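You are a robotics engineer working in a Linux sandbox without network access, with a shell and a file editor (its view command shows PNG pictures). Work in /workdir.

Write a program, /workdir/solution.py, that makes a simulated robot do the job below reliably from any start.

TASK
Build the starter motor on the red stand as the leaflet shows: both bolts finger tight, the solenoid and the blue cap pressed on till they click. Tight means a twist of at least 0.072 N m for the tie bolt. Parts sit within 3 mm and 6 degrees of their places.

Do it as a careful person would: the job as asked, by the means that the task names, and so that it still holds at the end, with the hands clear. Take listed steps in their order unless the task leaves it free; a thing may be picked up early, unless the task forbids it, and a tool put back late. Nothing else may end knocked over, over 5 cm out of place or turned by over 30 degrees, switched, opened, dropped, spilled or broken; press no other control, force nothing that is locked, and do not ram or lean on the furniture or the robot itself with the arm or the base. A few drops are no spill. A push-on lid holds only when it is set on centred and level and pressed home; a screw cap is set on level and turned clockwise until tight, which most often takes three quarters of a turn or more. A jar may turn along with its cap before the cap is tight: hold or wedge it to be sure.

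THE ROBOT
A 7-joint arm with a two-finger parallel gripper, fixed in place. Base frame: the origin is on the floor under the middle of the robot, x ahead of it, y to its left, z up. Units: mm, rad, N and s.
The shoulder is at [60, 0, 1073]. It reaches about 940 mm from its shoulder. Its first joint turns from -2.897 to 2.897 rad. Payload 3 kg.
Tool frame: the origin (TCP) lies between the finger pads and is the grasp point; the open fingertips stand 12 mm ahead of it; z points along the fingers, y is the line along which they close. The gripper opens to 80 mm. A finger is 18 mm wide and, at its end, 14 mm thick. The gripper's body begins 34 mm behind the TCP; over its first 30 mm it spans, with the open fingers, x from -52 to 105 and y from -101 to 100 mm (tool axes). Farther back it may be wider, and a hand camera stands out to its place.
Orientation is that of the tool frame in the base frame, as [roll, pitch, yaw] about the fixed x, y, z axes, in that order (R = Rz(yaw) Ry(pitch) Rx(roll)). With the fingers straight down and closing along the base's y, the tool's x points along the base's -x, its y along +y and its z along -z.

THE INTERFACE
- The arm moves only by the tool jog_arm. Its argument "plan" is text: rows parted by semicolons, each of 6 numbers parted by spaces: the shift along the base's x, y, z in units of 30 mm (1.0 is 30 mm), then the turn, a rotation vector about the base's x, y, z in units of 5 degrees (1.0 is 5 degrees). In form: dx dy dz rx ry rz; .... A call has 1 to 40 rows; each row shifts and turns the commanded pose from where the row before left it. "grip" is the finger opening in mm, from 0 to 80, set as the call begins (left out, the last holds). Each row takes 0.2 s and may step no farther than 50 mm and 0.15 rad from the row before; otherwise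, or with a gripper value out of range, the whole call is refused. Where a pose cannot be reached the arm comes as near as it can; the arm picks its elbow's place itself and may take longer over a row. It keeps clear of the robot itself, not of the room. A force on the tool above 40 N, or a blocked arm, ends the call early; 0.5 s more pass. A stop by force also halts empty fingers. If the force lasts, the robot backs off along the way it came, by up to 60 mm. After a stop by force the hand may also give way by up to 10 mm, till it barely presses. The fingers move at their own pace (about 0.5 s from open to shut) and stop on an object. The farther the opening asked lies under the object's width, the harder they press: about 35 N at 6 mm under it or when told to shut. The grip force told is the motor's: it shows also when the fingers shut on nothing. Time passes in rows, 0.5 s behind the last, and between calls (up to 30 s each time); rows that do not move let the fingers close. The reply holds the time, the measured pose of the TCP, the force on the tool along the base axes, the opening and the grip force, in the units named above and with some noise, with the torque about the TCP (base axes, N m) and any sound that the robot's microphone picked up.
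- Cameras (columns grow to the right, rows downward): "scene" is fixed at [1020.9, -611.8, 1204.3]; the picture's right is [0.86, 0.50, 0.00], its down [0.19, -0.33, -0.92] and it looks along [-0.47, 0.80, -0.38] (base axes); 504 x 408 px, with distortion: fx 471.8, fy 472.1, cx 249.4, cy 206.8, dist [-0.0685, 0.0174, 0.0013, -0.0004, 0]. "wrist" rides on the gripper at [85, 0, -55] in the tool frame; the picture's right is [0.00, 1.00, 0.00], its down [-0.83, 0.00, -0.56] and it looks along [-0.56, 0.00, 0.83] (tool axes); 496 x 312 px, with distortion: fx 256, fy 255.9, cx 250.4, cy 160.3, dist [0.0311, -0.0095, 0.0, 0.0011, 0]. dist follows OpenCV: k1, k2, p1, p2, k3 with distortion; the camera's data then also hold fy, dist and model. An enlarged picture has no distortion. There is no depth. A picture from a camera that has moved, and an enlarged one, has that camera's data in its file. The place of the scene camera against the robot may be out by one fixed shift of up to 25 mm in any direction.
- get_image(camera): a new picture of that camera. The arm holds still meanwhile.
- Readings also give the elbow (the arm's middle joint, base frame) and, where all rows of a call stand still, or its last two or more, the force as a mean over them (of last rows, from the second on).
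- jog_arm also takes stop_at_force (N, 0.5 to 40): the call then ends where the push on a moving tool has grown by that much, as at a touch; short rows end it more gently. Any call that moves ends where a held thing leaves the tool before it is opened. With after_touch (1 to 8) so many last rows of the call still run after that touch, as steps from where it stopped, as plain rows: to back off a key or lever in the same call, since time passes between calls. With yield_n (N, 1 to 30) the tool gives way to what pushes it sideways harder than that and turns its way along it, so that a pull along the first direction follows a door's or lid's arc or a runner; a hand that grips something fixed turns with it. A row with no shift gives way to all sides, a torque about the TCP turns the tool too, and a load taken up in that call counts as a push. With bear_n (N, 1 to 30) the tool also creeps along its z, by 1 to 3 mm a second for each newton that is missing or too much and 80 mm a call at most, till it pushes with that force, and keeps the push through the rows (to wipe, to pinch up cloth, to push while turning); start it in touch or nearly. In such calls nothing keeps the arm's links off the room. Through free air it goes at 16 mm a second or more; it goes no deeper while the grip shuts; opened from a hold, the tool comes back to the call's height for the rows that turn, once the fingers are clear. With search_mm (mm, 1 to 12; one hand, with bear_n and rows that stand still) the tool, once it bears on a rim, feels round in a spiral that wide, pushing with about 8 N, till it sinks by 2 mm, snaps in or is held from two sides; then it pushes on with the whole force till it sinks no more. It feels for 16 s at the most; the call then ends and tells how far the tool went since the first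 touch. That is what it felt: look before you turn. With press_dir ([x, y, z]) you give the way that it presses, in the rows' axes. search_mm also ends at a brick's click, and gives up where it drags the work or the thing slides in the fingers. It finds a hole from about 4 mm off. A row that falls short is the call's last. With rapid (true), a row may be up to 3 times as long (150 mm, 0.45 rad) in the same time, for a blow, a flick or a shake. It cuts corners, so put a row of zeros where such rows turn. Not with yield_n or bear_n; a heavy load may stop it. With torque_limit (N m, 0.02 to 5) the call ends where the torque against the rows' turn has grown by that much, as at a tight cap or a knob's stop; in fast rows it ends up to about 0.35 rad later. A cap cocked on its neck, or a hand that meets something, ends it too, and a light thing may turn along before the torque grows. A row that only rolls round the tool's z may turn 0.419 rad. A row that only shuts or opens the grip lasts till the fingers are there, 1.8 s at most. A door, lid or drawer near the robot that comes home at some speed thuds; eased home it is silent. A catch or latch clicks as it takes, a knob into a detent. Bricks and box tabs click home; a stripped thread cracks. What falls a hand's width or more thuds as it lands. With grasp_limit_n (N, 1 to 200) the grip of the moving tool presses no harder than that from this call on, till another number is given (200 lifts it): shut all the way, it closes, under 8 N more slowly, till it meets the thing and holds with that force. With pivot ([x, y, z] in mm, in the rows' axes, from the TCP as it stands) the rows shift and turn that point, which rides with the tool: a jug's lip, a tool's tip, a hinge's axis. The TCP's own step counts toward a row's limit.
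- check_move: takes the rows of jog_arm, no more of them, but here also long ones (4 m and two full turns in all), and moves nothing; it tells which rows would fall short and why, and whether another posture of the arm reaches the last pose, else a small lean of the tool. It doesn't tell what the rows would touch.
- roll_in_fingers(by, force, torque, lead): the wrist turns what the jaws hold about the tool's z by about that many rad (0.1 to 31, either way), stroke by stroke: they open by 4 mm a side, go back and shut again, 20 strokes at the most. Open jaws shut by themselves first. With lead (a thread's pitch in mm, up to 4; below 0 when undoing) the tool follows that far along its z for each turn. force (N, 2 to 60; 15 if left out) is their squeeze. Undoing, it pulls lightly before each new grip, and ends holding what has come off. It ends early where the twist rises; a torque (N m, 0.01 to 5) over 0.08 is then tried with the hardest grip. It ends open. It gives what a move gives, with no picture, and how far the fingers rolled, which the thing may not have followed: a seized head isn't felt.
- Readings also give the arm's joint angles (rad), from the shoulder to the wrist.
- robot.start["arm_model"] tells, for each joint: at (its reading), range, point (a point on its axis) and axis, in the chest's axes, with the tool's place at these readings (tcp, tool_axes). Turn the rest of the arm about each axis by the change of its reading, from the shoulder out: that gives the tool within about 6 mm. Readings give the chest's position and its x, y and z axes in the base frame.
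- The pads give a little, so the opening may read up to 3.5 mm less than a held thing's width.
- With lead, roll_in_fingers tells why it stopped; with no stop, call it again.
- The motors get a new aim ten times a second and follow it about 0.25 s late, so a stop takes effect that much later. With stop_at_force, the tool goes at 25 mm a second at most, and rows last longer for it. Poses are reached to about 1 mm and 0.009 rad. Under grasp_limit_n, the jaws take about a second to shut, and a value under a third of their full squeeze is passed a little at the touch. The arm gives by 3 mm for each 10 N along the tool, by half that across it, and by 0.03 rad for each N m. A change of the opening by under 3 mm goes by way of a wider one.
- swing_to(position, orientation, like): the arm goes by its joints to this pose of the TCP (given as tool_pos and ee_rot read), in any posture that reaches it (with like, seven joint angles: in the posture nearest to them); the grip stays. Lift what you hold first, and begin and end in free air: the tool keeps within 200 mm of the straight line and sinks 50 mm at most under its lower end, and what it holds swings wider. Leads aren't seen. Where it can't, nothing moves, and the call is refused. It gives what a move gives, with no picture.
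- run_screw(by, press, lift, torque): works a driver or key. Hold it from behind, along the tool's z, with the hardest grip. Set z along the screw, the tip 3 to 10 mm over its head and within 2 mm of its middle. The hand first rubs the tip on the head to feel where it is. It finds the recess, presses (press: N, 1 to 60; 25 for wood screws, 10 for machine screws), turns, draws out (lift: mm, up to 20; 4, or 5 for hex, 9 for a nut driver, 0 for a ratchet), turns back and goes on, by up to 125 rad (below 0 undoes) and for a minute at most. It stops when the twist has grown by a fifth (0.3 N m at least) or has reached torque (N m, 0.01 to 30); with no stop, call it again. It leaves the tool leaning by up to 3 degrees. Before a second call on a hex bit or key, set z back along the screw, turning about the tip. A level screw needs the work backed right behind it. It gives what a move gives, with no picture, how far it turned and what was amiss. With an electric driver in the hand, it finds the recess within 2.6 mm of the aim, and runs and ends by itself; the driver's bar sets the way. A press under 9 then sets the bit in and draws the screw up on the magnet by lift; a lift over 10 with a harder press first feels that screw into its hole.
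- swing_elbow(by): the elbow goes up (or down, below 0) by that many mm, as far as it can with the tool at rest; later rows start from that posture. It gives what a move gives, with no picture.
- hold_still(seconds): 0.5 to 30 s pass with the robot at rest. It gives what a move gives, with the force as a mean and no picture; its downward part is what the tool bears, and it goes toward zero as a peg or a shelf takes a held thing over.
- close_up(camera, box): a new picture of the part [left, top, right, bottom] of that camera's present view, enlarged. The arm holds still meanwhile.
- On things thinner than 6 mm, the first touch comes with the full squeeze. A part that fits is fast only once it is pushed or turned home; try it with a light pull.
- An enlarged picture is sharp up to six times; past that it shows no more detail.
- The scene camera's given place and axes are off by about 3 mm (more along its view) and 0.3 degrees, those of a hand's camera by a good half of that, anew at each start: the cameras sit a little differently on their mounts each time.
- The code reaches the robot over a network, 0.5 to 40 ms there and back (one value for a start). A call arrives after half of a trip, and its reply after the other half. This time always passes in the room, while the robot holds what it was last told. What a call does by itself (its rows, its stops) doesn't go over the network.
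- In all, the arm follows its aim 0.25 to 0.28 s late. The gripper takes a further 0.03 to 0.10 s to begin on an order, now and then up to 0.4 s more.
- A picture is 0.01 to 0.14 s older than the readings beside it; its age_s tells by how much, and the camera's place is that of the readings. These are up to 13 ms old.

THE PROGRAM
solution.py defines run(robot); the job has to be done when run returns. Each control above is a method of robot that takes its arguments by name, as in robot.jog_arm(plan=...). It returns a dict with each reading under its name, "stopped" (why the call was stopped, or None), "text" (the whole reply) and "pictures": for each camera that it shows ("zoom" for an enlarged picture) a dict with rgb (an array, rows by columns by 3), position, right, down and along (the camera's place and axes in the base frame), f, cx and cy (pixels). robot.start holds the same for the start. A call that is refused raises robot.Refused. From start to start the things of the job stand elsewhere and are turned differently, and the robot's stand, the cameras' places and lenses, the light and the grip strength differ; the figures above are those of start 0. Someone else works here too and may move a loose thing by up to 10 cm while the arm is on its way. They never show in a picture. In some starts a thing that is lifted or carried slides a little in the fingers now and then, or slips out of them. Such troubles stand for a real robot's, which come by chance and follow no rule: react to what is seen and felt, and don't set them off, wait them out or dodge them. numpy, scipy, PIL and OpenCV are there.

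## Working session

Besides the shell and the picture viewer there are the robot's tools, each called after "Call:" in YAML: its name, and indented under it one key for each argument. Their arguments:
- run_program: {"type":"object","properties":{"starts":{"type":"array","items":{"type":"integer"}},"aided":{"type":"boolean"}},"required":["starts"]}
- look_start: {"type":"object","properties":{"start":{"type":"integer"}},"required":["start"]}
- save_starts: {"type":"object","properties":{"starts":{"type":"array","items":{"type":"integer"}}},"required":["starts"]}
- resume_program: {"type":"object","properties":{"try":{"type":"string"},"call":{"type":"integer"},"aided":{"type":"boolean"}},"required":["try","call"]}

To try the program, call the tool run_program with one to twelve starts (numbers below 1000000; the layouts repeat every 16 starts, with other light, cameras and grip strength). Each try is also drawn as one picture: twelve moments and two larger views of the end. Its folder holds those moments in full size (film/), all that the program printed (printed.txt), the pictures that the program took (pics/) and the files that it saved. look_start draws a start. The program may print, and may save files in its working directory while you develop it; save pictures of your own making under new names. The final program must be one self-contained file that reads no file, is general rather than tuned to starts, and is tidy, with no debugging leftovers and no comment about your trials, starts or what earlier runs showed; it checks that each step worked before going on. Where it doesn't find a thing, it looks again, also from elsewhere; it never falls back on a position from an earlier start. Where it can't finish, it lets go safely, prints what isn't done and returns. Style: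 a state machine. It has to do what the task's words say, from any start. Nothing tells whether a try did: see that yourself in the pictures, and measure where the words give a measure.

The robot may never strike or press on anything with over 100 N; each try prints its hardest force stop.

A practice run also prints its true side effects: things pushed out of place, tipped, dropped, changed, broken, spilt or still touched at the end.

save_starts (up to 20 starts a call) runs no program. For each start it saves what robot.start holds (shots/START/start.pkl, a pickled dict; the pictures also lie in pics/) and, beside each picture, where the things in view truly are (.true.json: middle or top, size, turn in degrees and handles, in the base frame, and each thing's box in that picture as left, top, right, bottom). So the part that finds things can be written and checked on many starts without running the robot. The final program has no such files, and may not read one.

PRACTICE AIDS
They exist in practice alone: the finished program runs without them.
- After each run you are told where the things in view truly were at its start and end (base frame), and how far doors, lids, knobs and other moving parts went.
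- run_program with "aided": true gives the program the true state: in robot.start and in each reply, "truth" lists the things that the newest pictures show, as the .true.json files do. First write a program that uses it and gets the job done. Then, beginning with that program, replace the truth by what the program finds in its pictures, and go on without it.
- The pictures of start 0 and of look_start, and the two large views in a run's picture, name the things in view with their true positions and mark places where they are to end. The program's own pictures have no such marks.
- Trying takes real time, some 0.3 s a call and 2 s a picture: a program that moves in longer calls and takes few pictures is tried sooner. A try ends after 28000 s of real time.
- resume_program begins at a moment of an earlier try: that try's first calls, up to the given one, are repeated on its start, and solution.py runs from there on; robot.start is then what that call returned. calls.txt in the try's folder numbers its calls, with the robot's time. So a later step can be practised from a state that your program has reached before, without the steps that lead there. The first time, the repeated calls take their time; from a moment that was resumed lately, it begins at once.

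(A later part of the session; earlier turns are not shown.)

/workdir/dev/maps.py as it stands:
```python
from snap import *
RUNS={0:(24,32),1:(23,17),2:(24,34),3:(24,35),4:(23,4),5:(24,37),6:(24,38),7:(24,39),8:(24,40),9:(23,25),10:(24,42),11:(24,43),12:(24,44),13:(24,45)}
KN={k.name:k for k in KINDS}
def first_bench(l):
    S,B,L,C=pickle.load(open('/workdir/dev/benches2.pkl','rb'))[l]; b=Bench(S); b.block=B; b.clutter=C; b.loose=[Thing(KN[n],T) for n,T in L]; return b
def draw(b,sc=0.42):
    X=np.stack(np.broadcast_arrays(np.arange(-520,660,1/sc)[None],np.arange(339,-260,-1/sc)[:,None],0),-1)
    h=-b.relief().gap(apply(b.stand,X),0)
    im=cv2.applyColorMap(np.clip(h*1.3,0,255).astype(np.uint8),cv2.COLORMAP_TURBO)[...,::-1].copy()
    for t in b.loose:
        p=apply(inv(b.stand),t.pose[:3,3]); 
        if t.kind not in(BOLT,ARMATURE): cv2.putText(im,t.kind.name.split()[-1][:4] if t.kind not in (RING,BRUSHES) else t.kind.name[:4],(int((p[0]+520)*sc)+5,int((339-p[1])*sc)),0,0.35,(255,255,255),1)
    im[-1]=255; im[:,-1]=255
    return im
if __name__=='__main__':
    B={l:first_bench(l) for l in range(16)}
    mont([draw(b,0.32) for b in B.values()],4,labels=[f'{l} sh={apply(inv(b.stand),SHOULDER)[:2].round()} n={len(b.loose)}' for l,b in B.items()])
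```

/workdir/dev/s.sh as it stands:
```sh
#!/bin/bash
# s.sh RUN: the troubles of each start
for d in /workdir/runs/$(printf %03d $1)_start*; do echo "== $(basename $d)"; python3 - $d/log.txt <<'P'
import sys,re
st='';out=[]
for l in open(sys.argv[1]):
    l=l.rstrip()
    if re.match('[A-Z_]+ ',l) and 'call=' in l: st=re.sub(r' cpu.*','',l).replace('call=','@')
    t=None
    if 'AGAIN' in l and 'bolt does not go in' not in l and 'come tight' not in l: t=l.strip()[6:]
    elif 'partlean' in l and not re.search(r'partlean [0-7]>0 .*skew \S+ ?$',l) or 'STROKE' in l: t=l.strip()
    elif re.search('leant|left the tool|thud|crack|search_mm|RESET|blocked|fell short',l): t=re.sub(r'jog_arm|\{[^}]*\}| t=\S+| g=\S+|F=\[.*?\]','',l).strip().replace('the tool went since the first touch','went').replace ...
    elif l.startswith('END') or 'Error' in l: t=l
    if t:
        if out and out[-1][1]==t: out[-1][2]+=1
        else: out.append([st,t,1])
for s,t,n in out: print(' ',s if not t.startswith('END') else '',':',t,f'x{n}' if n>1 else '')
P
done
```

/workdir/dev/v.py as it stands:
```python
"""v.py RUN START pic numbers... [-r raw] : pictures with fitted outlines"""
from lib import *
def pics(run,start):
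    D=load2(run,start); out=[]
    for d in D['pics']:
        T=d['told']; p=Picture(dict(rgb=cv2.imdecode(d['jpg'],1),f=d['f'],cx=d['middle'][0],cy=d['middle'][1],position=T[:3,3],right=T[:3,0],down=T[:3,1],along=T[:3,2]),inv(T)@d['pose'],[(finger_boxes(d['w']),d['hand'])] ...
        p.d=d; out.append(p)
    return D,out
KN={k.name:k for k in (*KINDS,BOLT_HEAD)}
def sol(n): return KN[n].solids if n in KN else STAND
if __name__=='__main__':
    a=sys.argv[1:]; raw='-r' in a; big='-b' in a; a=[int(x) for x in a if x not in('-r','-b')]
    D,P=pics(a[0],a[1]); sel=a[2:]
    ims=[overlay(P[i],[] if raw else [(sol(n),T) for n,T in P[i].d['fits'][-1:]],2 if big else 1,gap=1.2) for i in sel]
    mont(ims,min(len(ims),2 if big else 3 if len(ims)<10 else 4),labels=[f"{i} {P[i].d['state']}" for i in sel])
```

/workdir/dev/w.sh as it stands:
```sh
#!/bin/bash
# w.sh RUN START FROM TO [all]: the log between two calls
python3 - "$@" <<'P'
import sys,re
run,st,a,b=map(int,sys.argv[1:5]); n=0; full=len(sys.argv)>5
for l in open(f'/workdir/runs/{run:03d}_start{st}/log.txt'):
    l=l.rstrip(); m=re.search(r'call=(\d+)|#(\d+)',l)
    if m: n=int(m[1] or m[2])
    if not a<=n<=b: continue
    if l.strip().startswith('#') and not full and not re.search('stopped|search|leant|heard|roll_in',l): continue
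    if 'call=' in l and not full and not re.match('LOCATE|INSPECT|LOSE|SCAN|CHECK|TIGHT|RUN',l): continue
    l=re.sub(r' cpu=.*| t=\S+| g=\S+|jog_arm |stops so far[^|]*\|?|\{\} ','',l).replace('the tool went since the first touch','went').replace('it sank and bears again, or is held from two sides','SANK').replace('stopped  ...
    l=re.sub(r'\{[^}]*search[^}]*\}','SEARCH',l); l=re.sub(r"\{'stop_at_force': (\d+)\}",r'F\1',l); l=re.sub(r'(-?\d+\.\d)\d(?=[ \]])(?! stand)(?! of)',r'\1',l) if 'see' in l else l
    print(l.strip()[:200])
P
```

Call:
run_program:
  starts: [110,111,112,113,114,115,116,117,118,119]

```text
start 110: the program ran to its end; ended at 1640 s after 619 calls; force stops 0; side effects: none; picture: runs/036_start110/film.png
truly, at the start (base frame, mm): pinion drive middle [503.0, 213.0, 770.0], turned -41.0 degrees; planet carrier middle [514.0, 117.0, 772.0], turned -121.0 degrees; planet gear middle [564.0, 206.0, 746.0], turned 60.0 degrees; planet gear middle [536.0, 277.0, 746.0], turned 28.0 degrees; ring gear middle [467.0, -317.0, 762.0], turned 143.0 degrees; bearing disc middle [427.0, -224.0, 746.0], turned -119.0 degrees; rewound armature middle [694.0, 370.0, 822.0], turned -90.0 degrees; field yoke middle [681.0, -175.0, 774.0], turned 47.0 degrees; brush ring middle [769.0, 52.0, 748.0], turned -48.0 degrees; rear bracket middle [525.0, -158.0, 754.0], turned -165.0 degrees; solenoid core middle [468.0, -10.0, 768.0], turned 11.0 degrees; return spring middle [647.0, 290.0, 802.0], turned -111.0 degrees; tie bolt middle [696.0, 314.0, 818.0], turned -90.0 degrees; tie bolt middle [696.0, 266.0, 818.0], turned -90.0 degrees; solenoid can middle [775.0, -145.0, 781.0], turned 10.0 degrees; dust cap middle [710.0,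 -344.0, 747.0], turned 59.0 degrees
truly, at the end (base frame, mm): ring gear middle [630.0, 85.0, 834.0], turned -126.0 degrees; field yoke middle [630.0, 86.0, 886.0], turned 77.0 degrees; rear bracket middle [630.0, 85.0, 934.0], turned -90.0 degrees; tie bolt middle [593.0, 85.0, 875.0], turned -94.0 degrees; tie bolt middle [667.0, 85.0, 875.0], turned -126.0 degrees; solenoid can middle [630.0, 29.0, 853.0], turned 89.0 degrees; dust cap middle [630.0, 85.0, 945.0], turned 104.0 degrees; leaflet middle [953.0, 16.0, 873.0], turned -96.0 degrees
The starter motor is built.

start 111: the program ran to its end; ended at 2011 s after 753 calls; force stops 0; side effects: none; picture: runs/036_start111/film.png
truly, at the start (base frame, mm): pinion drive middle [825.0, 156.0, 770.0], turned -158.0 degrees; planet carrier middle [558.0, 32.0, 772.0], turned -12.0 degrees; planet gear middle [568.0, 165.0, 746.0], turned -144.0 degrees; planet gear middle [790.0, 56.0, 746.0], turned -83.0 degrees; planet gear middle [797.0, 96.0, 746.0], turned 174.0 degrees; ring gear middle [523.0, -158.0, 762.0], turned 119.0 degrees; bearing disc middle [766.0, -188.0, 746.0], turned 168.0 degrees; rewound armature middle [744.0, 320.0, 822.0], turned -90.0 degrees; field yoke middle [663.0, 131.0, 774.0], turned -152.0 degrees; brush ring middle [801.0, -15.0, 748.0], turned -169.0 degrees; rear bracket middle [674.0, -204.0, 754.0], turned 166.0 degrees; solenoid core middle [798.0, -328.0, 768.0], turned 89.0 degrees; return spring middle [715.0, 252.0, 802.0], turned -76.0 degrees; tie bolt middle [746.0, 264.0, 818.0], turned -90.0 degrees; tie bolt middle [746.0, 216.0, 818.0], turned -90.0 degrees; solenoid can middle [638.0, -393.0, 781.0], turned 98.0 degrees
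truly, at the end (base frame, mm): ring gear middle [680.0, 35.0, 834.0], turned 180.0 degrees; field yoke middle [680.0, 35.0, 886.0], turned -130.0 degrees; rear bracket middle [680.0, 36.0, 934.0], turned 90.0 degrees; tie bolt middle [643.0, 35.0, 875.0], turned -78.0 degrees; tie bolt middle [717.0, 35.0, 875.0], turned -91.0 degrees; solenoid can middle [680.0, -21.0, 853.0], turned 91.0 degrees; dust cap middle [680.0, 36.0, 945.0], turned 90.0 degrees; leaflet middle [979.0, 20.0, 873.0], turned -90.0 degrees
The starter motor is built.

start 112: the program ran to its end; ended at 1713 s after 664 calls; force stops 0; side effects: none; picture: runs/036_start112/film.png
truly, at the start (base frame, mm): pinion drive middle [521.0, 564.0, 770.0], turned 33.0 degrees; planet carrier middle [702.0, 354.0, 772.0], turned 89.0 degrees; planet gear middle [311.0, 397.0, 746.0], turned -3.0 degrees; planet gear middle [369.0, 411.0, 746.0], turned -31.0 degrees; planet gear middle [597.0, 437.0, 746.0], turned 140.0 degrees; ring gear middle [549.0, 135.0, 762.0], turned -98.0 degrees; bearing disc middle [843.0, 70.0, 746.0], turned 44.0 degrees; rewound armature middle [441.0, 540.0, 822.0], turned -45.0 degrees; field yoke middle [927.0, -75.0, 774.0], turned -42.0 degrees; brush ring middle [774.0, -116.0, 748.0], turned -85.0 degrees; rear bracket middle [660.0, -25.0, 754.0], turned 113.0 degrees; solenoid core middle [571.0, -1.0, 768.0], turned 48.0 degrees; return spring middle [449.0, 456.0, 802.0], turned -57.0 degrees; tie bolt middle [482.0, 502.0, 818.0], turned -45.0 degrees; tie bolt middle [516.0, 468.0, 818.0], turned -45.0 degrees; solenoid can middle [709.0, 171.0, 781.0], turned -82.0 degrees
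truly, at the end (base frame, mm): ring gear middle [597.0, 293.0, 834.0], turned -69.0 degrees; field yoke middle [598.0, 294.0, 886.0], turned 31.0 degrees; rear bracket middle [598.0, 293.0, 934.0], turned 135.0 degrees; tie bolt middle [571.0, 267.0, 875.0], turned -62.0 degrees; tie bolt middle [624.0, 320.0, 875.0], turned -122.0 degrees; solenoid can middle [637.0, 254.0, 853.0], turned -46.0 degrees; dust cap middle [598.0, 293.0, 946.0], turned 89.0 degrees; leaflet middle [868.0, 400.0, 873.0], turned -44.0 degrees
The starter motor is built.

start 113: the program ran to its end; ended at 1489 s after 602 calls; force stops 0; side effects: none; picture: runs/036_start113/film.png
truly, at the start (base frame, mm): pinion drive middle [506.0, 253.0, 770.0], turned 87.0 degrees; planet carrier middle [625.0, 257.0, 772.0], turned 18.0 degrees; planet gear middle [589.0, 323.0, 746.0], turned -98.0 degrees; planet gear middle [521.0, 71.0, 746.0], turned 21.0 degrees; planet gear middle [508.0, 187.0, 746.0], turned -126.0 degrees; ring gear middle [815.0, -188.0, 762.0], turned -11.0 degrees; bearing disc middle [777.0, -49.0, 746.0], turned 155.0 degrees; rewound armature middle [744.0, 370.0, 822.0], turned -90.0 degrees; field yoke middle [674.0, -83.0, 774.0], turned -163.0 degrees; brush ring middle [502.0, -115.0, 748.0], turned 74.0 degrees; rear bracket middle [794.0, 160.0, 754.0], turned -131.0 degrees; solenoid core middle [581.0, -34.0, 768.0], turned -176.0 degrees; return spring middle [679.0, 278.0, 802.0], turned -103.0 degrees; tie bolt middle [745.0, 315.0, 818.0], turned -90.0 degrees; tie bolt middle [745.0, 267.0, 818.0], turned -90.0 degrees; solenoid can middle [543.0, -314.0, 781.0], turned 89.0 degrees
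truly, at the end (base frame, mm): ring gear middle [680.0, 85.0, 834.0], turned 18.0 degrees; field yoke middle [680.0, 85.0, 886.0], turned 137.0 degrees; rear bracket middle [680.0, 85.0, 934.0], turned -91.0 degrees; tie bolt middle [643.0, 85.0, 875.0], turned -80.0 degrees; tie bolt middle [717.0, 85.0, 875.0], turned -141.0 degrees; solenoid can middle [680.0, 29.0, 853.0], turned 89.0 degrees; dust cap middle [680.0, 85.0, 945.0], turned -113.0 degrees; leaflet middle [968.0, 62.0, 873.0], turned -90.0 degrees
The starter motor is built.

start 114: the program ran to its end; ended at 1581 s after 603 calls; force stops 0; side effects: none; picture: runs/036_start114/film.png
truly, at the start (base frame, mm): pinion drive middle [318.0, 823.0, 770.0], turned 123.0 degrees; planet carrier middle [321.0, 536.0, 772.0], turned -86.0 degrees; planet gear middle [219.0, 855.0, 746.0], turned -172.0 degrees; planet gear middle [183.0, 550.0, 746.0], turned -83.0 degrees; planet gear middle [421.0, 622.0, 746.0], turned 137.0 degrees; ring gear middle [745.0, 205.0, 762.0], turned -45.0 degrees; bearing disc middle [559.0, 244.0, 746.0], turned -137.0 degrees; rewound armature middle [300.0, 752.0, 822.0], turned -45.0 degrees; field yoke middle [501.0, 653.0, 774.0], turned 109.0 degrees; brush ring middle [722.0, 481.0, 748.0], turned -54.0 degrees; rear bracket middle [594.0, 328.0, 754.0], turned -133.0 degrees; solenoid core middle [562.0, 558.0, 768.0], turned -165.0 degrees; return spring middle [339.0, 654.0, 802.0], turned -41.0 degrees; tie bolt middle [340.0, 714.0, 818.0], turned -45.0 degrees; tie bolt middle [374.0, 680.0, 818.0], turned -45.0 degrees; solenoid can middle [686.0, 270.0, 781.0], turned -129.0 degrees
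truly, at the end (base frame, mm): ring gear middle [456.0, 505.0, 834.0], turned 30.0 degrees; field yoke middle [456.0, 506.0, 886.0], turned 18.0 degrees; rear bracket middle [456.0, 506.0, 934.0], turned -45.0 degrees; tie bolt middle [430.0, 479.0, 875.0], turned -87.0 degrees; tie bolt middle [482.0, 532.0, 875.0], turned -58.0 degrees; solenoid can middle [496.0, 466.0, 853.0], turned -45.0 degrees; dust cap middle [456.0, 506.0, 945.0], turned -40.0 degrees; leaflet middle [725.0, 715.0, 873.0], turned -43.0 degrees
The starter motor is built.

start 115: the program ran to its end; ended at 1495 s after 573 calls; force stops 0; side effects: none; picture: runs/036_start115/film.png
truly, at the start (base frame, mm): pinion drive middle [481.0, 631.0, 770.0], turned 116.0 degrees; planet carrier middle [353.0, 402.0, 772.0], turned 96.0 degrees; planet gear middle [344.0, 480.0, 746.0], turned -13.0 degrees; ring gear middle [459.0, 328.0, 762.0], turned 19.0 degrees; bearing disc middle [787.0, 332.0, 746.0], turned 79.0 degrees; rewound armature middle [335.0, 717.0, 822.0], turned -45.0 degrees; field yoke middle [705.0, 411.0, 774.0], turned 107.0 degrees; brush ring middle [723.0, 36.0, 748.0], turned 132.0 degrees; rear bracket middle [585.0, 573.0, 754.0], turned -86.0 degrees; solenoid core middle [563.0, 309.0, 768.0], turned -146.0 degrees; return spring middle [368.0, 642.0, 802.0], turned -33.0 degrees; tie bolt middle [376.0, 679.0, 818.0], turned -45.0 degrees; tie bolt middle [410.0, 645.0, 818.0], turned -45.0 degrees; solenoid can middle [688.0, 152.0, 781.0], turned 114.0 degrees; dust cap middle [629.0, 287.0, 747.0], turned 90.0 degrees
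truly, at the end (base frame, mm): ring gear middle [491.0, 470.0, 834.0], turned 49.0 degrees; field yoke middle [491.0, 471.0, 886.0], turned 78.0 degrees; rear bracket middle [491.0, 470.0, 934.0], turned -45.0 degrees; tie bolt middle [465.0, 444.0, 875.0], turned -93.0 degrees; tie bolt middle [518.0, 496.0, 875.0], turned -57.0 degrees; solenoid can middle [531.0, 431.0, 853.0], turned 134.0 degrees; dust cap middle [491.0, 470.0, 945.0], turned 137.0 degrees; leaflet middle [749.0, 684.0, 873.0], turned -41.0 degrees
truly, parts that move: tool box lid turns from 0 (shut) to 105 (open) degrees: -0 at the start, -0 to -0 on the way, -0 at the end
The starter motor is built.

start 116: the program ran to its end; ended at 1813 s after 678 calls; force stops 0; side effects: none; picture: runs/036_start116/film.png
truly, at the start (base frame, mm): pinion drive middle [279.0, 438.0, 770.0], turned 33.0 degrees; planet carrier middle [109.0, 668.0, 772.0], turned -124.0 degrees; planet gear middle [192.0, 336.0, 746.0], turned 162.0 degrees; planet gear middle [457.0, 586.0, 746.0], turned 75.0 degrees; planet gear middle [242.0, 394.0, 746.0], turned 163.0 degrees; ring gear middle [555.0, 389.0, 762.0], turned 144.0 degrees; bearing disc middle [485.0, 235.0, 746.0], turned 152.0 degrees; rewound armature middle [229.0, 682.0, 822.0], turned -45.0 degrees; field yoke middle [519.0, 477.0, 774.0], turned -45.0 degrees; brush ring middle [626.0, 46.0, 748.0], turned 52.0 degrees; rear bracket middle [320.0, 257.0, 754.0], turned -49.0 degrees; solenoid core middle [522.0, 309.0, 768.0], turned 20.0 degrees; return spring middle [255.0, 595.0, 802.0], turned -68.0 degrees; tie bolt middle [270.0, 643.0, 818.0], turned -45.0 degrees; tie bolt middle [303.0, 610.0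, 818.0], turned -45.0 degrees; solenoid can middle [516.0, 112.0, 781.0], turned -178.0 degrees
truly, at the end (base frame, mm): ring gear middle [385.0, 434.0, 834.0], turned 99.0 degrees; field yoke middle [385.0, 434.0, 886.0], turned -2.0 degrees; rear bracket middle [385.0, 434.0, 934.0], turned -45.0 degrees; tie bolt middle [359.0, 409.0, 875.0], turned -24.0 degrees; tie bolt middle [412.0, 461.0, 875.0], turned -43.0 degrees; solenoid can middle [425.0, 395.0, 853.0], turned 134.0 degrees; dust cap middle [386.0, 435.0, 946.0], turned 19.0 degrees; leaflet middle [652.0, 616.0, 873.0], turned -48.0 degrees
The starter motor is built.

start 117: the program ran to its end; ended at 1718 s after 646 calls; force stops 0; side effects: none; picture: runs/036_start117/film.png
truly, at the start (base frame, mm): pinion drive middle [492.0, 548.0, 770.0], turned -24.0 degrees; planet carrier middle [424.0, 611.0, 772.0], turned -52.0 degrees; planet gear middle [201.0, 415.0, 746.0], turned 132.0 degrees; planet gear middle [205.0, 520.0, 746.0], turned -41.0 degrees; planet gear middle [348.0, 730.0, 746.0], turned 37.0 degrees; ring gear middle [296.0, 314.0, 762.0], turned 138.0 degrees; bearing disc middle [540.0, 34.0, 746.0], turned 113.0 degrees; rewound armature middle [264.0, 646.0, 822.0], turned -45.0 degrees; field yoke middle [810.0, 342.0, 774.0], turned -63.0 degrees; brush ring middle [786.0, 146.0, 748.0], turned -16.0 degrees; rear bracket middle [551.0, 271.0, 754.0], turned 137.0 degrees; solenoid core middle [418.0, 244.0, 768.0], turned 153.0 degrees; return spring middle [287.0, 530.0, 802.0], turned -34.0 degrees; tie bolt middle [305.0, 608.0, 818.0], turned -45.0 degrees; tie bolt middle [339.0, 574.0, 818.0], turned -45.0 degrees; solenoid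 can middle [656.0, 43.0, 781.0], turned 100.0 degrees
truly, at the end (base frame, mm): ring gear middle [420.0, 400.0, 834.0], turned 136.0 degrees; field yoke middle [421.0, 400.0, 886.0], turned -33.0 degrees; rear bracket middle [421.0, 400.0, 934.0], turned 136.0 degrees; tie bolt middle [395.0, 373.0, 875.0], turned -30.0 degrees; tie bolt middle [447.0, 426.0, 875.0], turned -46.0 degrees; solenoid can middle [460.0, 360.0, 853.0], turned 135.0 degrees; dust cap middle [420.0, 400.0, 946.0], turned 83.0 degrees; leaflet middle [660.0, 591.0, 873.0], turned -46.0 degrees
The starter motor is built.

start 118: the program ran to its end; ended at 1524 s after 592 calls; force stops 0; side effects: none; picture: runs/036_start118/film.png
truly, at the start (base frame, mm): pinion drive middle [629.0, 257.0, 770.0], turned 146.0 degrees; planet carrier middle [651.0, -197.0, 772.0], turned -148.0 degrees; planet gear middle [569.0, 251.0, 746.0], turned -93.0 degrees; planet gear middle [553.0, -157.0, 746.0], turned 93.0 degrees; planet gear middle [834.0, -20.0, 746.0], turned -6.0 degrees; ring gear middle [511.0, -397.0, 762.0], turned 23.0 degrees; bearing disc middle [696.0, -530.0, 746.0], turned 164.0 degrees; rewound armature middle [744.0, 220.0, 822.0], turned -90.0 degrees; field yoke middle [767.0, -227.0, 774.0], turned 38.0 degrees; brush ring middle [707.0, -361.0, 748.0], turned -149.0 degrees; rear bracket middle [823.0, -436.0, 754.0], turned 166.0 degrees; solenoid core middle [559.0, -216.0, 768.0], turned 17.0 degrees; return spring middle [705.0, 120.0, 802.0], turned -82.0 degrees; tie bolt middle [746.0, 165.0, 818.0], turned -90.0 degrees; tie bolt middle [746.0, 117.0, 818.0], turned -90.0 degrees; solenoid can middle [610.0, -522.0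, 781.0], turned 53.0 degrees
truly, at the end (base frame, mm): ring gear middle [680.0, -65.0, 834.0], turned 98.0 degrees; field yoke middle [680.0, -65.0, 886.0], turned 98.0 degrees; rear bracket middle [679.0, -64.0, 934.0], turned -90.0 degrees; tie bolt middle [643.0, -65.0, 875.0], turned -159.0 degrees; tie bolt middle [717.0, -65.0, 875.0], turned -99.0 degrees; solenoid can middle [680.0, -121.0, 853.0], turned 89.0 degrees; dust cap middle [680.0, -65.0, 946.0], turned -90.0 degrees; leaflet middle [981.0, -105.0, 873.0], turned -83.0 degrees
The starter motor is built.

start 119: the program ran to its end; ended at 339 s after 138 calls; force stops 0; side effects: none; picture: runs/036_start119/film.png
truly, at the start (base frame, mm): pinion drive middle [182.0, 517.0, 770.0], turned -2.0 degrees; planet carrier middle [413.0, 752.0, 772.0], turned 170.0 degrees; planet gear middle [168.0, 611.0, 746.0], turned 85.0 degrees; planet gear middle [556.0, 629.0, 746.0], turned 163.0 degrees; planet gear middle [337.0, 599.0, 746.0], turned -46.0 degrees; ring gear middle [537.0, 334.0, 762.0], turned 3.0 degrees; bearing disc middle [649.0, 256.0, 746.0], turned -95.0 degrees; rewound armature middle [264.0, 788.0, 822.0], turned -45.0 degrees; field yoke middle [398.0, 409.0, 774.0], turned 38.0 degrees; brush ring middle [288.0, 555.0, 748.0], turned -137.0 degrees; rear bracket middle [604.0, 151.0, 754.0], turned -119.0 degrees; solenoid core middle [793.0, 238.0, 768.0], turned 65.0 degrees; return spring middle [293.0, 716.0, 802.0], turned -40.0 degrees; tie bolt middle [305.0, 750.0, 818.0], turned -45.0 degrees; tie bolt middle [339.0, 716.0, 818.0], turned -45.0 degrees; solenoid can middle [677.0, 438.0, 781.0], turned -170.0 degrees
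truly, at the end (base frame, mm): pinion drive middle [421.0, 541.0, 800.0], turned 73.0 degrees; planet carrier middle [412.0, 839.0, 756.0], turned 33.0 degrees; planet gear middle [168.0, 611.0, 746.0], turned 85.0 degrees; planet gear middle [556.0, 629.0, 746.0], turned 163.0 degrees; planet gear middle [337.0, 599.0, 746.0], turned -46.0 degrees; ring gear middle [537.0, 334.0, 762.0], turned 3.0 degrees; bearing disc middle [649.0, 256.0, 746.0], turned -95.0 degrees; rewound armature middle [264.0, 788.0, 822.0], turned -45.0 degrees; field yoke middle [398.0, 409.0, 774.0], turned 38.0 degrees; brush ring middle [288.0, 555.0, 748.0], turned -137.0 degrees; rear bracket middle [604.0, 151.0, 754.0], turned -119.0 degrees; solenoid core middle [793.0, 238.0, 768.0], turned 65.0 degrees; return spring middle [293.0, 716.0, 802.0], turned -40.0 degrees; tie bolt middle [305.0, 750.0, 818.0], turned -45.0 degrees; tie bolt middle [339.0, 716.0, 818.0], turned -45.0 degrees; solenoid can middle [677.0, 438.0, 781.0], turned -170.0 degrees
Stopped at the planet carrier: the hand cannot get at the part.
Not done: planet carrier, planet gear, planet gear, planet gear, ring gear, bearing disc, armature, field yoke, brush ring, rear bracket, tie bolt, tie bolt, solenoid core, return spring, solenoid can, blue cap
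```

```bash
cd /workdir/dev; ./s.sh 36 | cut -c1-190; ./w.sh 36 119 98 140 a | cut -c1-170 | head -60
```

```text
== 036_start110
  APPROACH planet gear @174 : armature cost 28.8 tilt 0 lean 1>0 partlean 1>0 w24 z90 open 38.0 skew 0,0 PARK 
  INSERT armature @274 : #280  4  p=[630.8, 86.9, 930.5]  w=23.3 went: [1.7, 1.4, 0.1] 
  INSERT armature @274 : the part would not go in 
  INSERT armature @282 : #290  4  p=[632.1, 85.9, 930.3]  w=23.3 went: [2.5, 0.9, 0.1] 
   : END left=0 call=619 cpu=186 real=1581 
== 036_start111
  CARRY planet carrier @108 : #109  15  p=[611.9, 32.7, 889.2]  w=0.0 stopped in row 12: the held thing left the tool; RESET 
  LOSE planet carrier @109 : the part was lost 
  APPROACH planet carrier @136 : planet carrier cost 52.6 tilt 65 lean 24>24 partlean 72>72 w12 z32 open 26.0 skew 0,0 PARK 
  LOSE planet carrier @152 : the part was lost 
  APPROACH planet carrier @162 : planet carrier cost 20.4 tilt 50 lean 24>50 partlean 72>0 w42 z52 open 56.0 skew 0,0 
  INSPECT planet carrier @175 : the part does not sit right 
  APPROACH ring gear @268 : brush ring cost 37.3 tilt 0 lean 0>0 partlean 0>0 w47 z18 open 61.0 skew 0,0 PARK 
  INSERT armature @344 : #350  4  p=[682.7, 37.0, 926.7]  w=23.5 went: [2.7, 1.6, -0.3] 
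  CARRY field yoke @366 : #367  30  p=[664.1, 130.8, 936.6]  w=0.2 stopped in row 10: the held thing left the tool; RESET 
  LOSE field yoke @367 : the part was lost 
  CARRY brush ring @409 : #410  22  p=[580.3, 35.3, 942.3]  w=0.0 stopped in row 16: the held thing left the tool; RESET 
  LOSE brush ring @410 : the part was lost 
   : END left=0 call=753 cpu=291 real=1788 
== 036_start112
  CARRY return spring @515 : #517  13  p=[639.9, 255.1, 915.8]  w=0.0 heard: thud | stopped in row 13: the held thing left the tool; RESET 
  LOSE return spring @517 : the part was lost 
  BACK_OFF return spring @561 : the part could not be gripped x3
   : END left=0 call=664 cpu=198 real=1330 
== 036_start113
  INSERT return spring @539 : #546  4  p=[681.7, 28.4, 862.0]  w=10.6 went: [1.0, -1.2, -12.1] | stopped in row 4: SANK; RESET 
   : END left=0 call=602 cpu=149 real=1253 
== 036_start114
   : END left=0 call=603 cpu=165 real=1532 
== 036_start115
   : END left=0 call=573 cpu=148 real=1347 
== 036_start116
  CARRY planet carrier @116 : #117  30  p=[90.6, 578.1, 801.4]  w=0.0 stopped in row 9: the held thing left the tool; RESET 
  LOSE planet carrier @117 : the part was lost 
  APPROACH planet carrier @140 : planet carrier cost 13.9 tilt 60 lean 11>60 partlean 71>0 w42 z57 open 56.0 skew 0,0 
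  CARRY field yoke @297 : #298  22  p=[467.8, 501.3, 1023.0]  w=0.0 heard: thud | stopped in row 17: the held thing left the tool; RESET 
  LOSE field yoke @298 : the part was lost 
  APPROACH field yoke @321 : field yoke cost 25.9 tilt 70 lean 23>70 partlean 90>0 w60 z67 open 74.0 skew 0,0 
  CARRY solenoid core @556 : #557  13  p=[440.8, 381.9, 871.9]  w=0.0 stopped in row 13: the held thing left the tool; RESET 
  LOSE solenoid core @557 : the part was lost 
  APPROACH solenoid core @589 : solenoid core cost 25.5 tilt 50 lean 42>50 partlean 91>0 w22 z41 open 28.0 skew 0,0 
   : END left=0 call=678 cpu=274 real=1528 
== 036_start117
  INSERT planet gear @140 : #145  4  p=[432.3, 411.9, 850.8]  w=16.7 went: [1.5, 2.8, -0.5] 
  APPROACH planet gear @183 : armature cost 29.0 tilt 0 lean 0>0 partlean 0>0 w24 z90 open 38.0 skew 0,0 PARK 
  INSERT armature @279 : #284  4  p=[419.3, 402.1, 931.2]  w=23.6 went: [-0.2, 2.6, -1.0] 
  INSERT solenoid can @587 : #592  4  p=[457.3, 364.5, 871.6]  w=43.0 went: [-1.8, 8.2, -11.2] | stopped in row 4: SANK; RESET 
  INSPECT solenoid can @594 : the part does not sit right 
   : END left=0 call=646 cpu=222 real=1524 
== 036_start118
  INSPECT planet gear @192 : the part does not sit right 
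  INSERT return spring @532 : #537  4  p=[678.1, -124.5, 862.9]  w=9.8 went: [-1.6, -1.7, -11.3] | stopped in row 4: SANK; RESET 
   : END left=0 call=592 cpu=151 real=1214 
== 036_start119
  APPROACH planet carrier @104 : the part was not where it had been seen 
  LOSE planet carrier @109 : the part was lost 
   : END left=16 call=138 cpu=140 real=568 
#98 8 t=174.8 p=[421.6, 542.8, 856.7] F=[-0.7, 0.5, 0.5] w=29.6
INSPECT pinion drive call=98
#100 4 t=176.2 p=[421.7, 543.1, 861.1] F=[0.6, 0.9, 0.2] w=29.6
#101 15 {'grip': 80.0} p=[405.4, 565.3, 892.6] F=[-0.5, 0.7, 0.4] w=79.8
see [10, 11] 0.78 stand[-0.8 0.3 29.9 0.0 0.0 75.2]
TICK_OFF pinion drive call=102
CHOOSE planet carrier call=102
LOCATE planet carrier call=102
#103 30 {'grip': 80.0} p=[395.6, 729.3, 890.1] F=[-0.9, 0.4, 0.7] w=79.8
see [12] 0.64 stand[-155.2 143.7 -0.0 -0.0 0.0 95.7]
APPROACH planet carrier call=104
planet carrier cost 19.0 tilt 10 lean 10>10 partlean 0>0 w42 z57 open 56.0 skew 0,0
#105 13 {'grip': 56.0} p=[413.5, 751.5, 832.4] F=[-0.5, -0.2, 0.1] w=55.9
see [13] -0.02 stand[-155.2 143.8 -0.0 -0.0 0.0 95.6]
AGAIN the part was not where it had been seen
LOCATE planet carrier call=106
#107 8 t=195.8 p=[413.1, 752.5, 882.8] F=[-0.4, -1.2, 0.0] w=55.9
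#108 4 {'grip': 80.0} p=[396.6, 730.0, 890.7] F=[0.1, 0.6, -0.5] w=80.0
see [14] 0.05 stand[-148.8 139.4 -0.0 -0.0 0.0 98.7]
LOSE planet carrier call=109
best 14 99.00 stand[-155.29 143.79 -0.00 -0.00 0.00 95.74] lean 0 of 1.50/0
AGAIN the part was lost
EXAMINE planet carrier call=109
best 14 99.00 stand[-155.29 143.79 -0.00 -0.00 0.00 95.74] lean 0 of 1.50/0
#110 11 {'grip': 80.0} p=[387.0, 731.8, 932.7] F=[0.3, -0.1, 0.3] w=80.0
#112 17 {'grip': 80.0} p=[418.2, 719.1, 931.6] F=[-0.4, 0.4, -1.0] w=80.0
best 16 0.04 stand[-138.45 195.72 26.10 90.48 -58.21 -89.30] lean 90 of 0.00/0 -0.03/119 -0.06/128 -0.07/121
EXAMINE planet carrier call=113
best 16 1.50 stand[-0.00 0.00 67.50 0.00 0.00 120.00] lean 0 of
#114 21 {'grip': 80.0} p=[416.5, 540.3, 1003.3] F=[0.3, 0.8, 0.4] w=80.0
#116 26 {'grip': 80.0} p=[426.1, 535.2, 1002.3] F=[-0.2, 0.8, -0.3] w=80.0
best 18 0.00 stand[45.94 20.26 68.72 -71.15 8.36 170.24] lean 71 of 0.00/0 -0.01/82 -0.02/81 -0.08/53
EXAMINE planet carrier call=117
SCAN planet carrier call=117
leads [(99.0, [-155, 144, 32], 0), (6.38, [-225, 185, 35], 0), (1.5, [0, 0, 100], 0), (0.76, [0, 0, 105], 0), (0.57, [-165, 210, 25], 0)]
EXAMINE planet carrier call=127
best 18 6.38 stand[-225.00 185.00 2.55 -0.00 0.00 44.99] lean 0 of
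#128 40 {'grip': 80.0} p=[308.0, 791.6, 933.2] F=[-0.1, 0.1, -0.2] w=80.0
#129 8 {'grip': 80.0} p=[315.2, 798.0, 913.8] F=[-0.4, -0.2, -0.3] w=80.0
#131 19 {'grip': 80.0} p=[383.1, 774.0, 925.7] F=[1.5, 0.6, -0.5] w=80.0
best 20 0.48 stand[-196.73 228.88 5.84 -68.44 35.77 154.10] lean 73 of 0.29/65 0.25/75 0.18/61 0.00/0
#133 33 {'grip': 80.0} p=[385.7, 800.8, 901.6] F=[-0.3, 0.1, 0.6] w=80.0
#135 38 {'grip': 80.0} p=[400.4, 757.6, 886.5] F=[-0.2, 0.1, 1.0] w=80.0
best 22 0.52 stand[-197.48 228.74 5.27 -66.85 36.07 156.13] lean 71 of 0.29/69 0.29/79 0.23/65 0.00/0
CHOOSE planet carrier call=136
PUT_BACK planet carrier call=136
LET_GO planet carrier call=136
#137 2 {'grip': 80.0} p=[400.4, 757.6, 886.5] F=[-0.6, 0.1, 0.2] w=80.0
#138 22 t=338.9 p=[400.9, 758.3, 1069.7] F=[0.4, -0.4, 0.7] w=80.0
END left=16 call=138
```

```bash
cd /workdir/dev; python3 v.py 36 119 12 13 14 15 16 19 20 21 22 -r; ls ../runs/036_start119/film
```

```text
00_0s.png
01_17s.png
02_32s.png
03_55s.png
04_65s.png
05_87s.png
06_135s.png
07_167s.png
08_188s.png
09_245s.png
10_276s.png
11_339s.png
```

View /workdir/tmp/m.png

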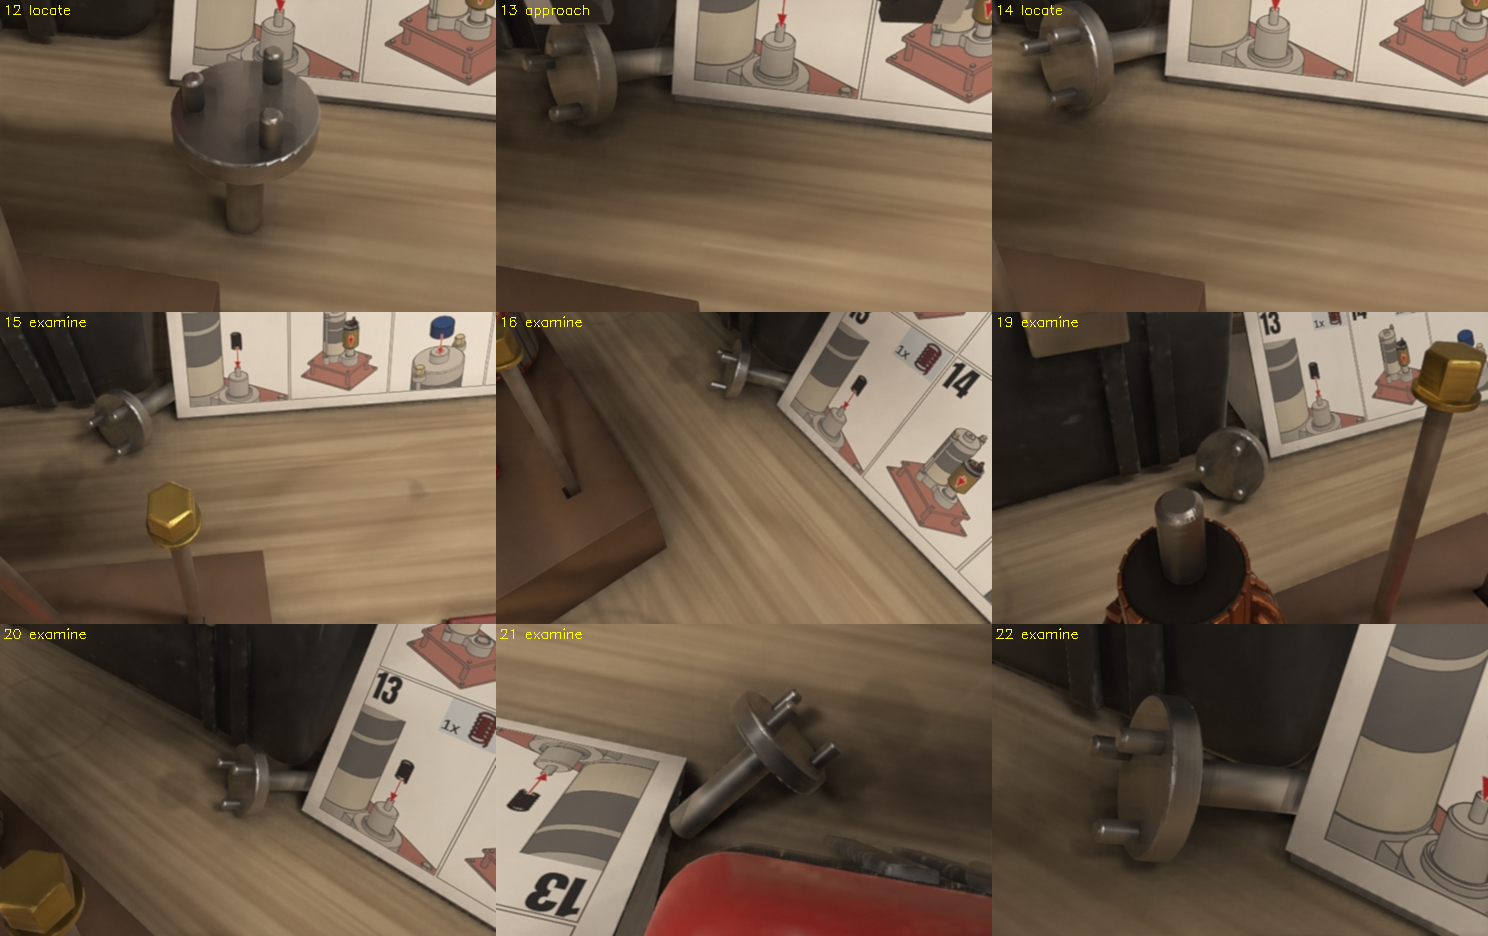

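View /workdir/runs/036_start119/film.png

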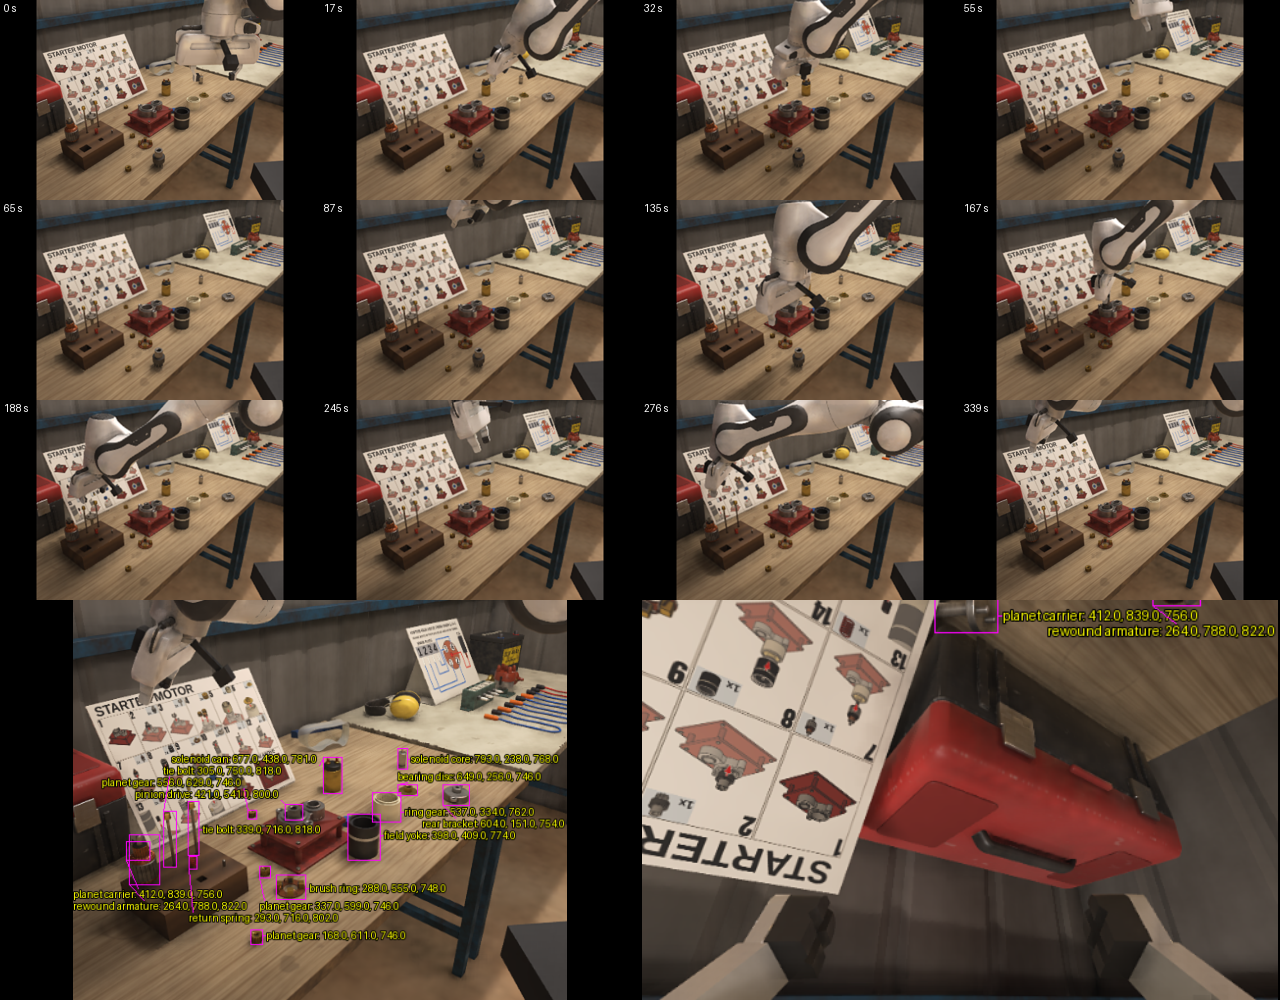

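```bash
cd /workdir/dev; cat mo.py; python3 mo.py 36 119 136
```

```text
"""mo.py RUN START [call]: mosaic of the survey and the relief"""
from maps import *
run,start=map(int,sys.argv[1:3]); D=load2(run,start)
n=int(sys.argv[3]) if len(sys.argv)>3 else next(c for c,s in D['snaps'].items() if s['state'] in('choose','locate'))
b,e,h=bench_at(D,n); P=outlook_pics(D)
m=mosaic(P,b.stand,res=1.25,x=(-600,700),y=(-280,340)); d=draw(b,0.8)
out=np.zeros((m.shape[0]+d.shape[0],m.shape[1],3),np.uint8); out[:m.shape[0]]=m; out[m.shape[0]:,64:64+d.shape[1]]=d
cv2.imwrite('/workdir/tmp/m.png',out[...,::-1]); print('shoulder',apply(inv(b.stand),SHOULDER))
shoulder [ 127.42 -638.24  333.17]
```

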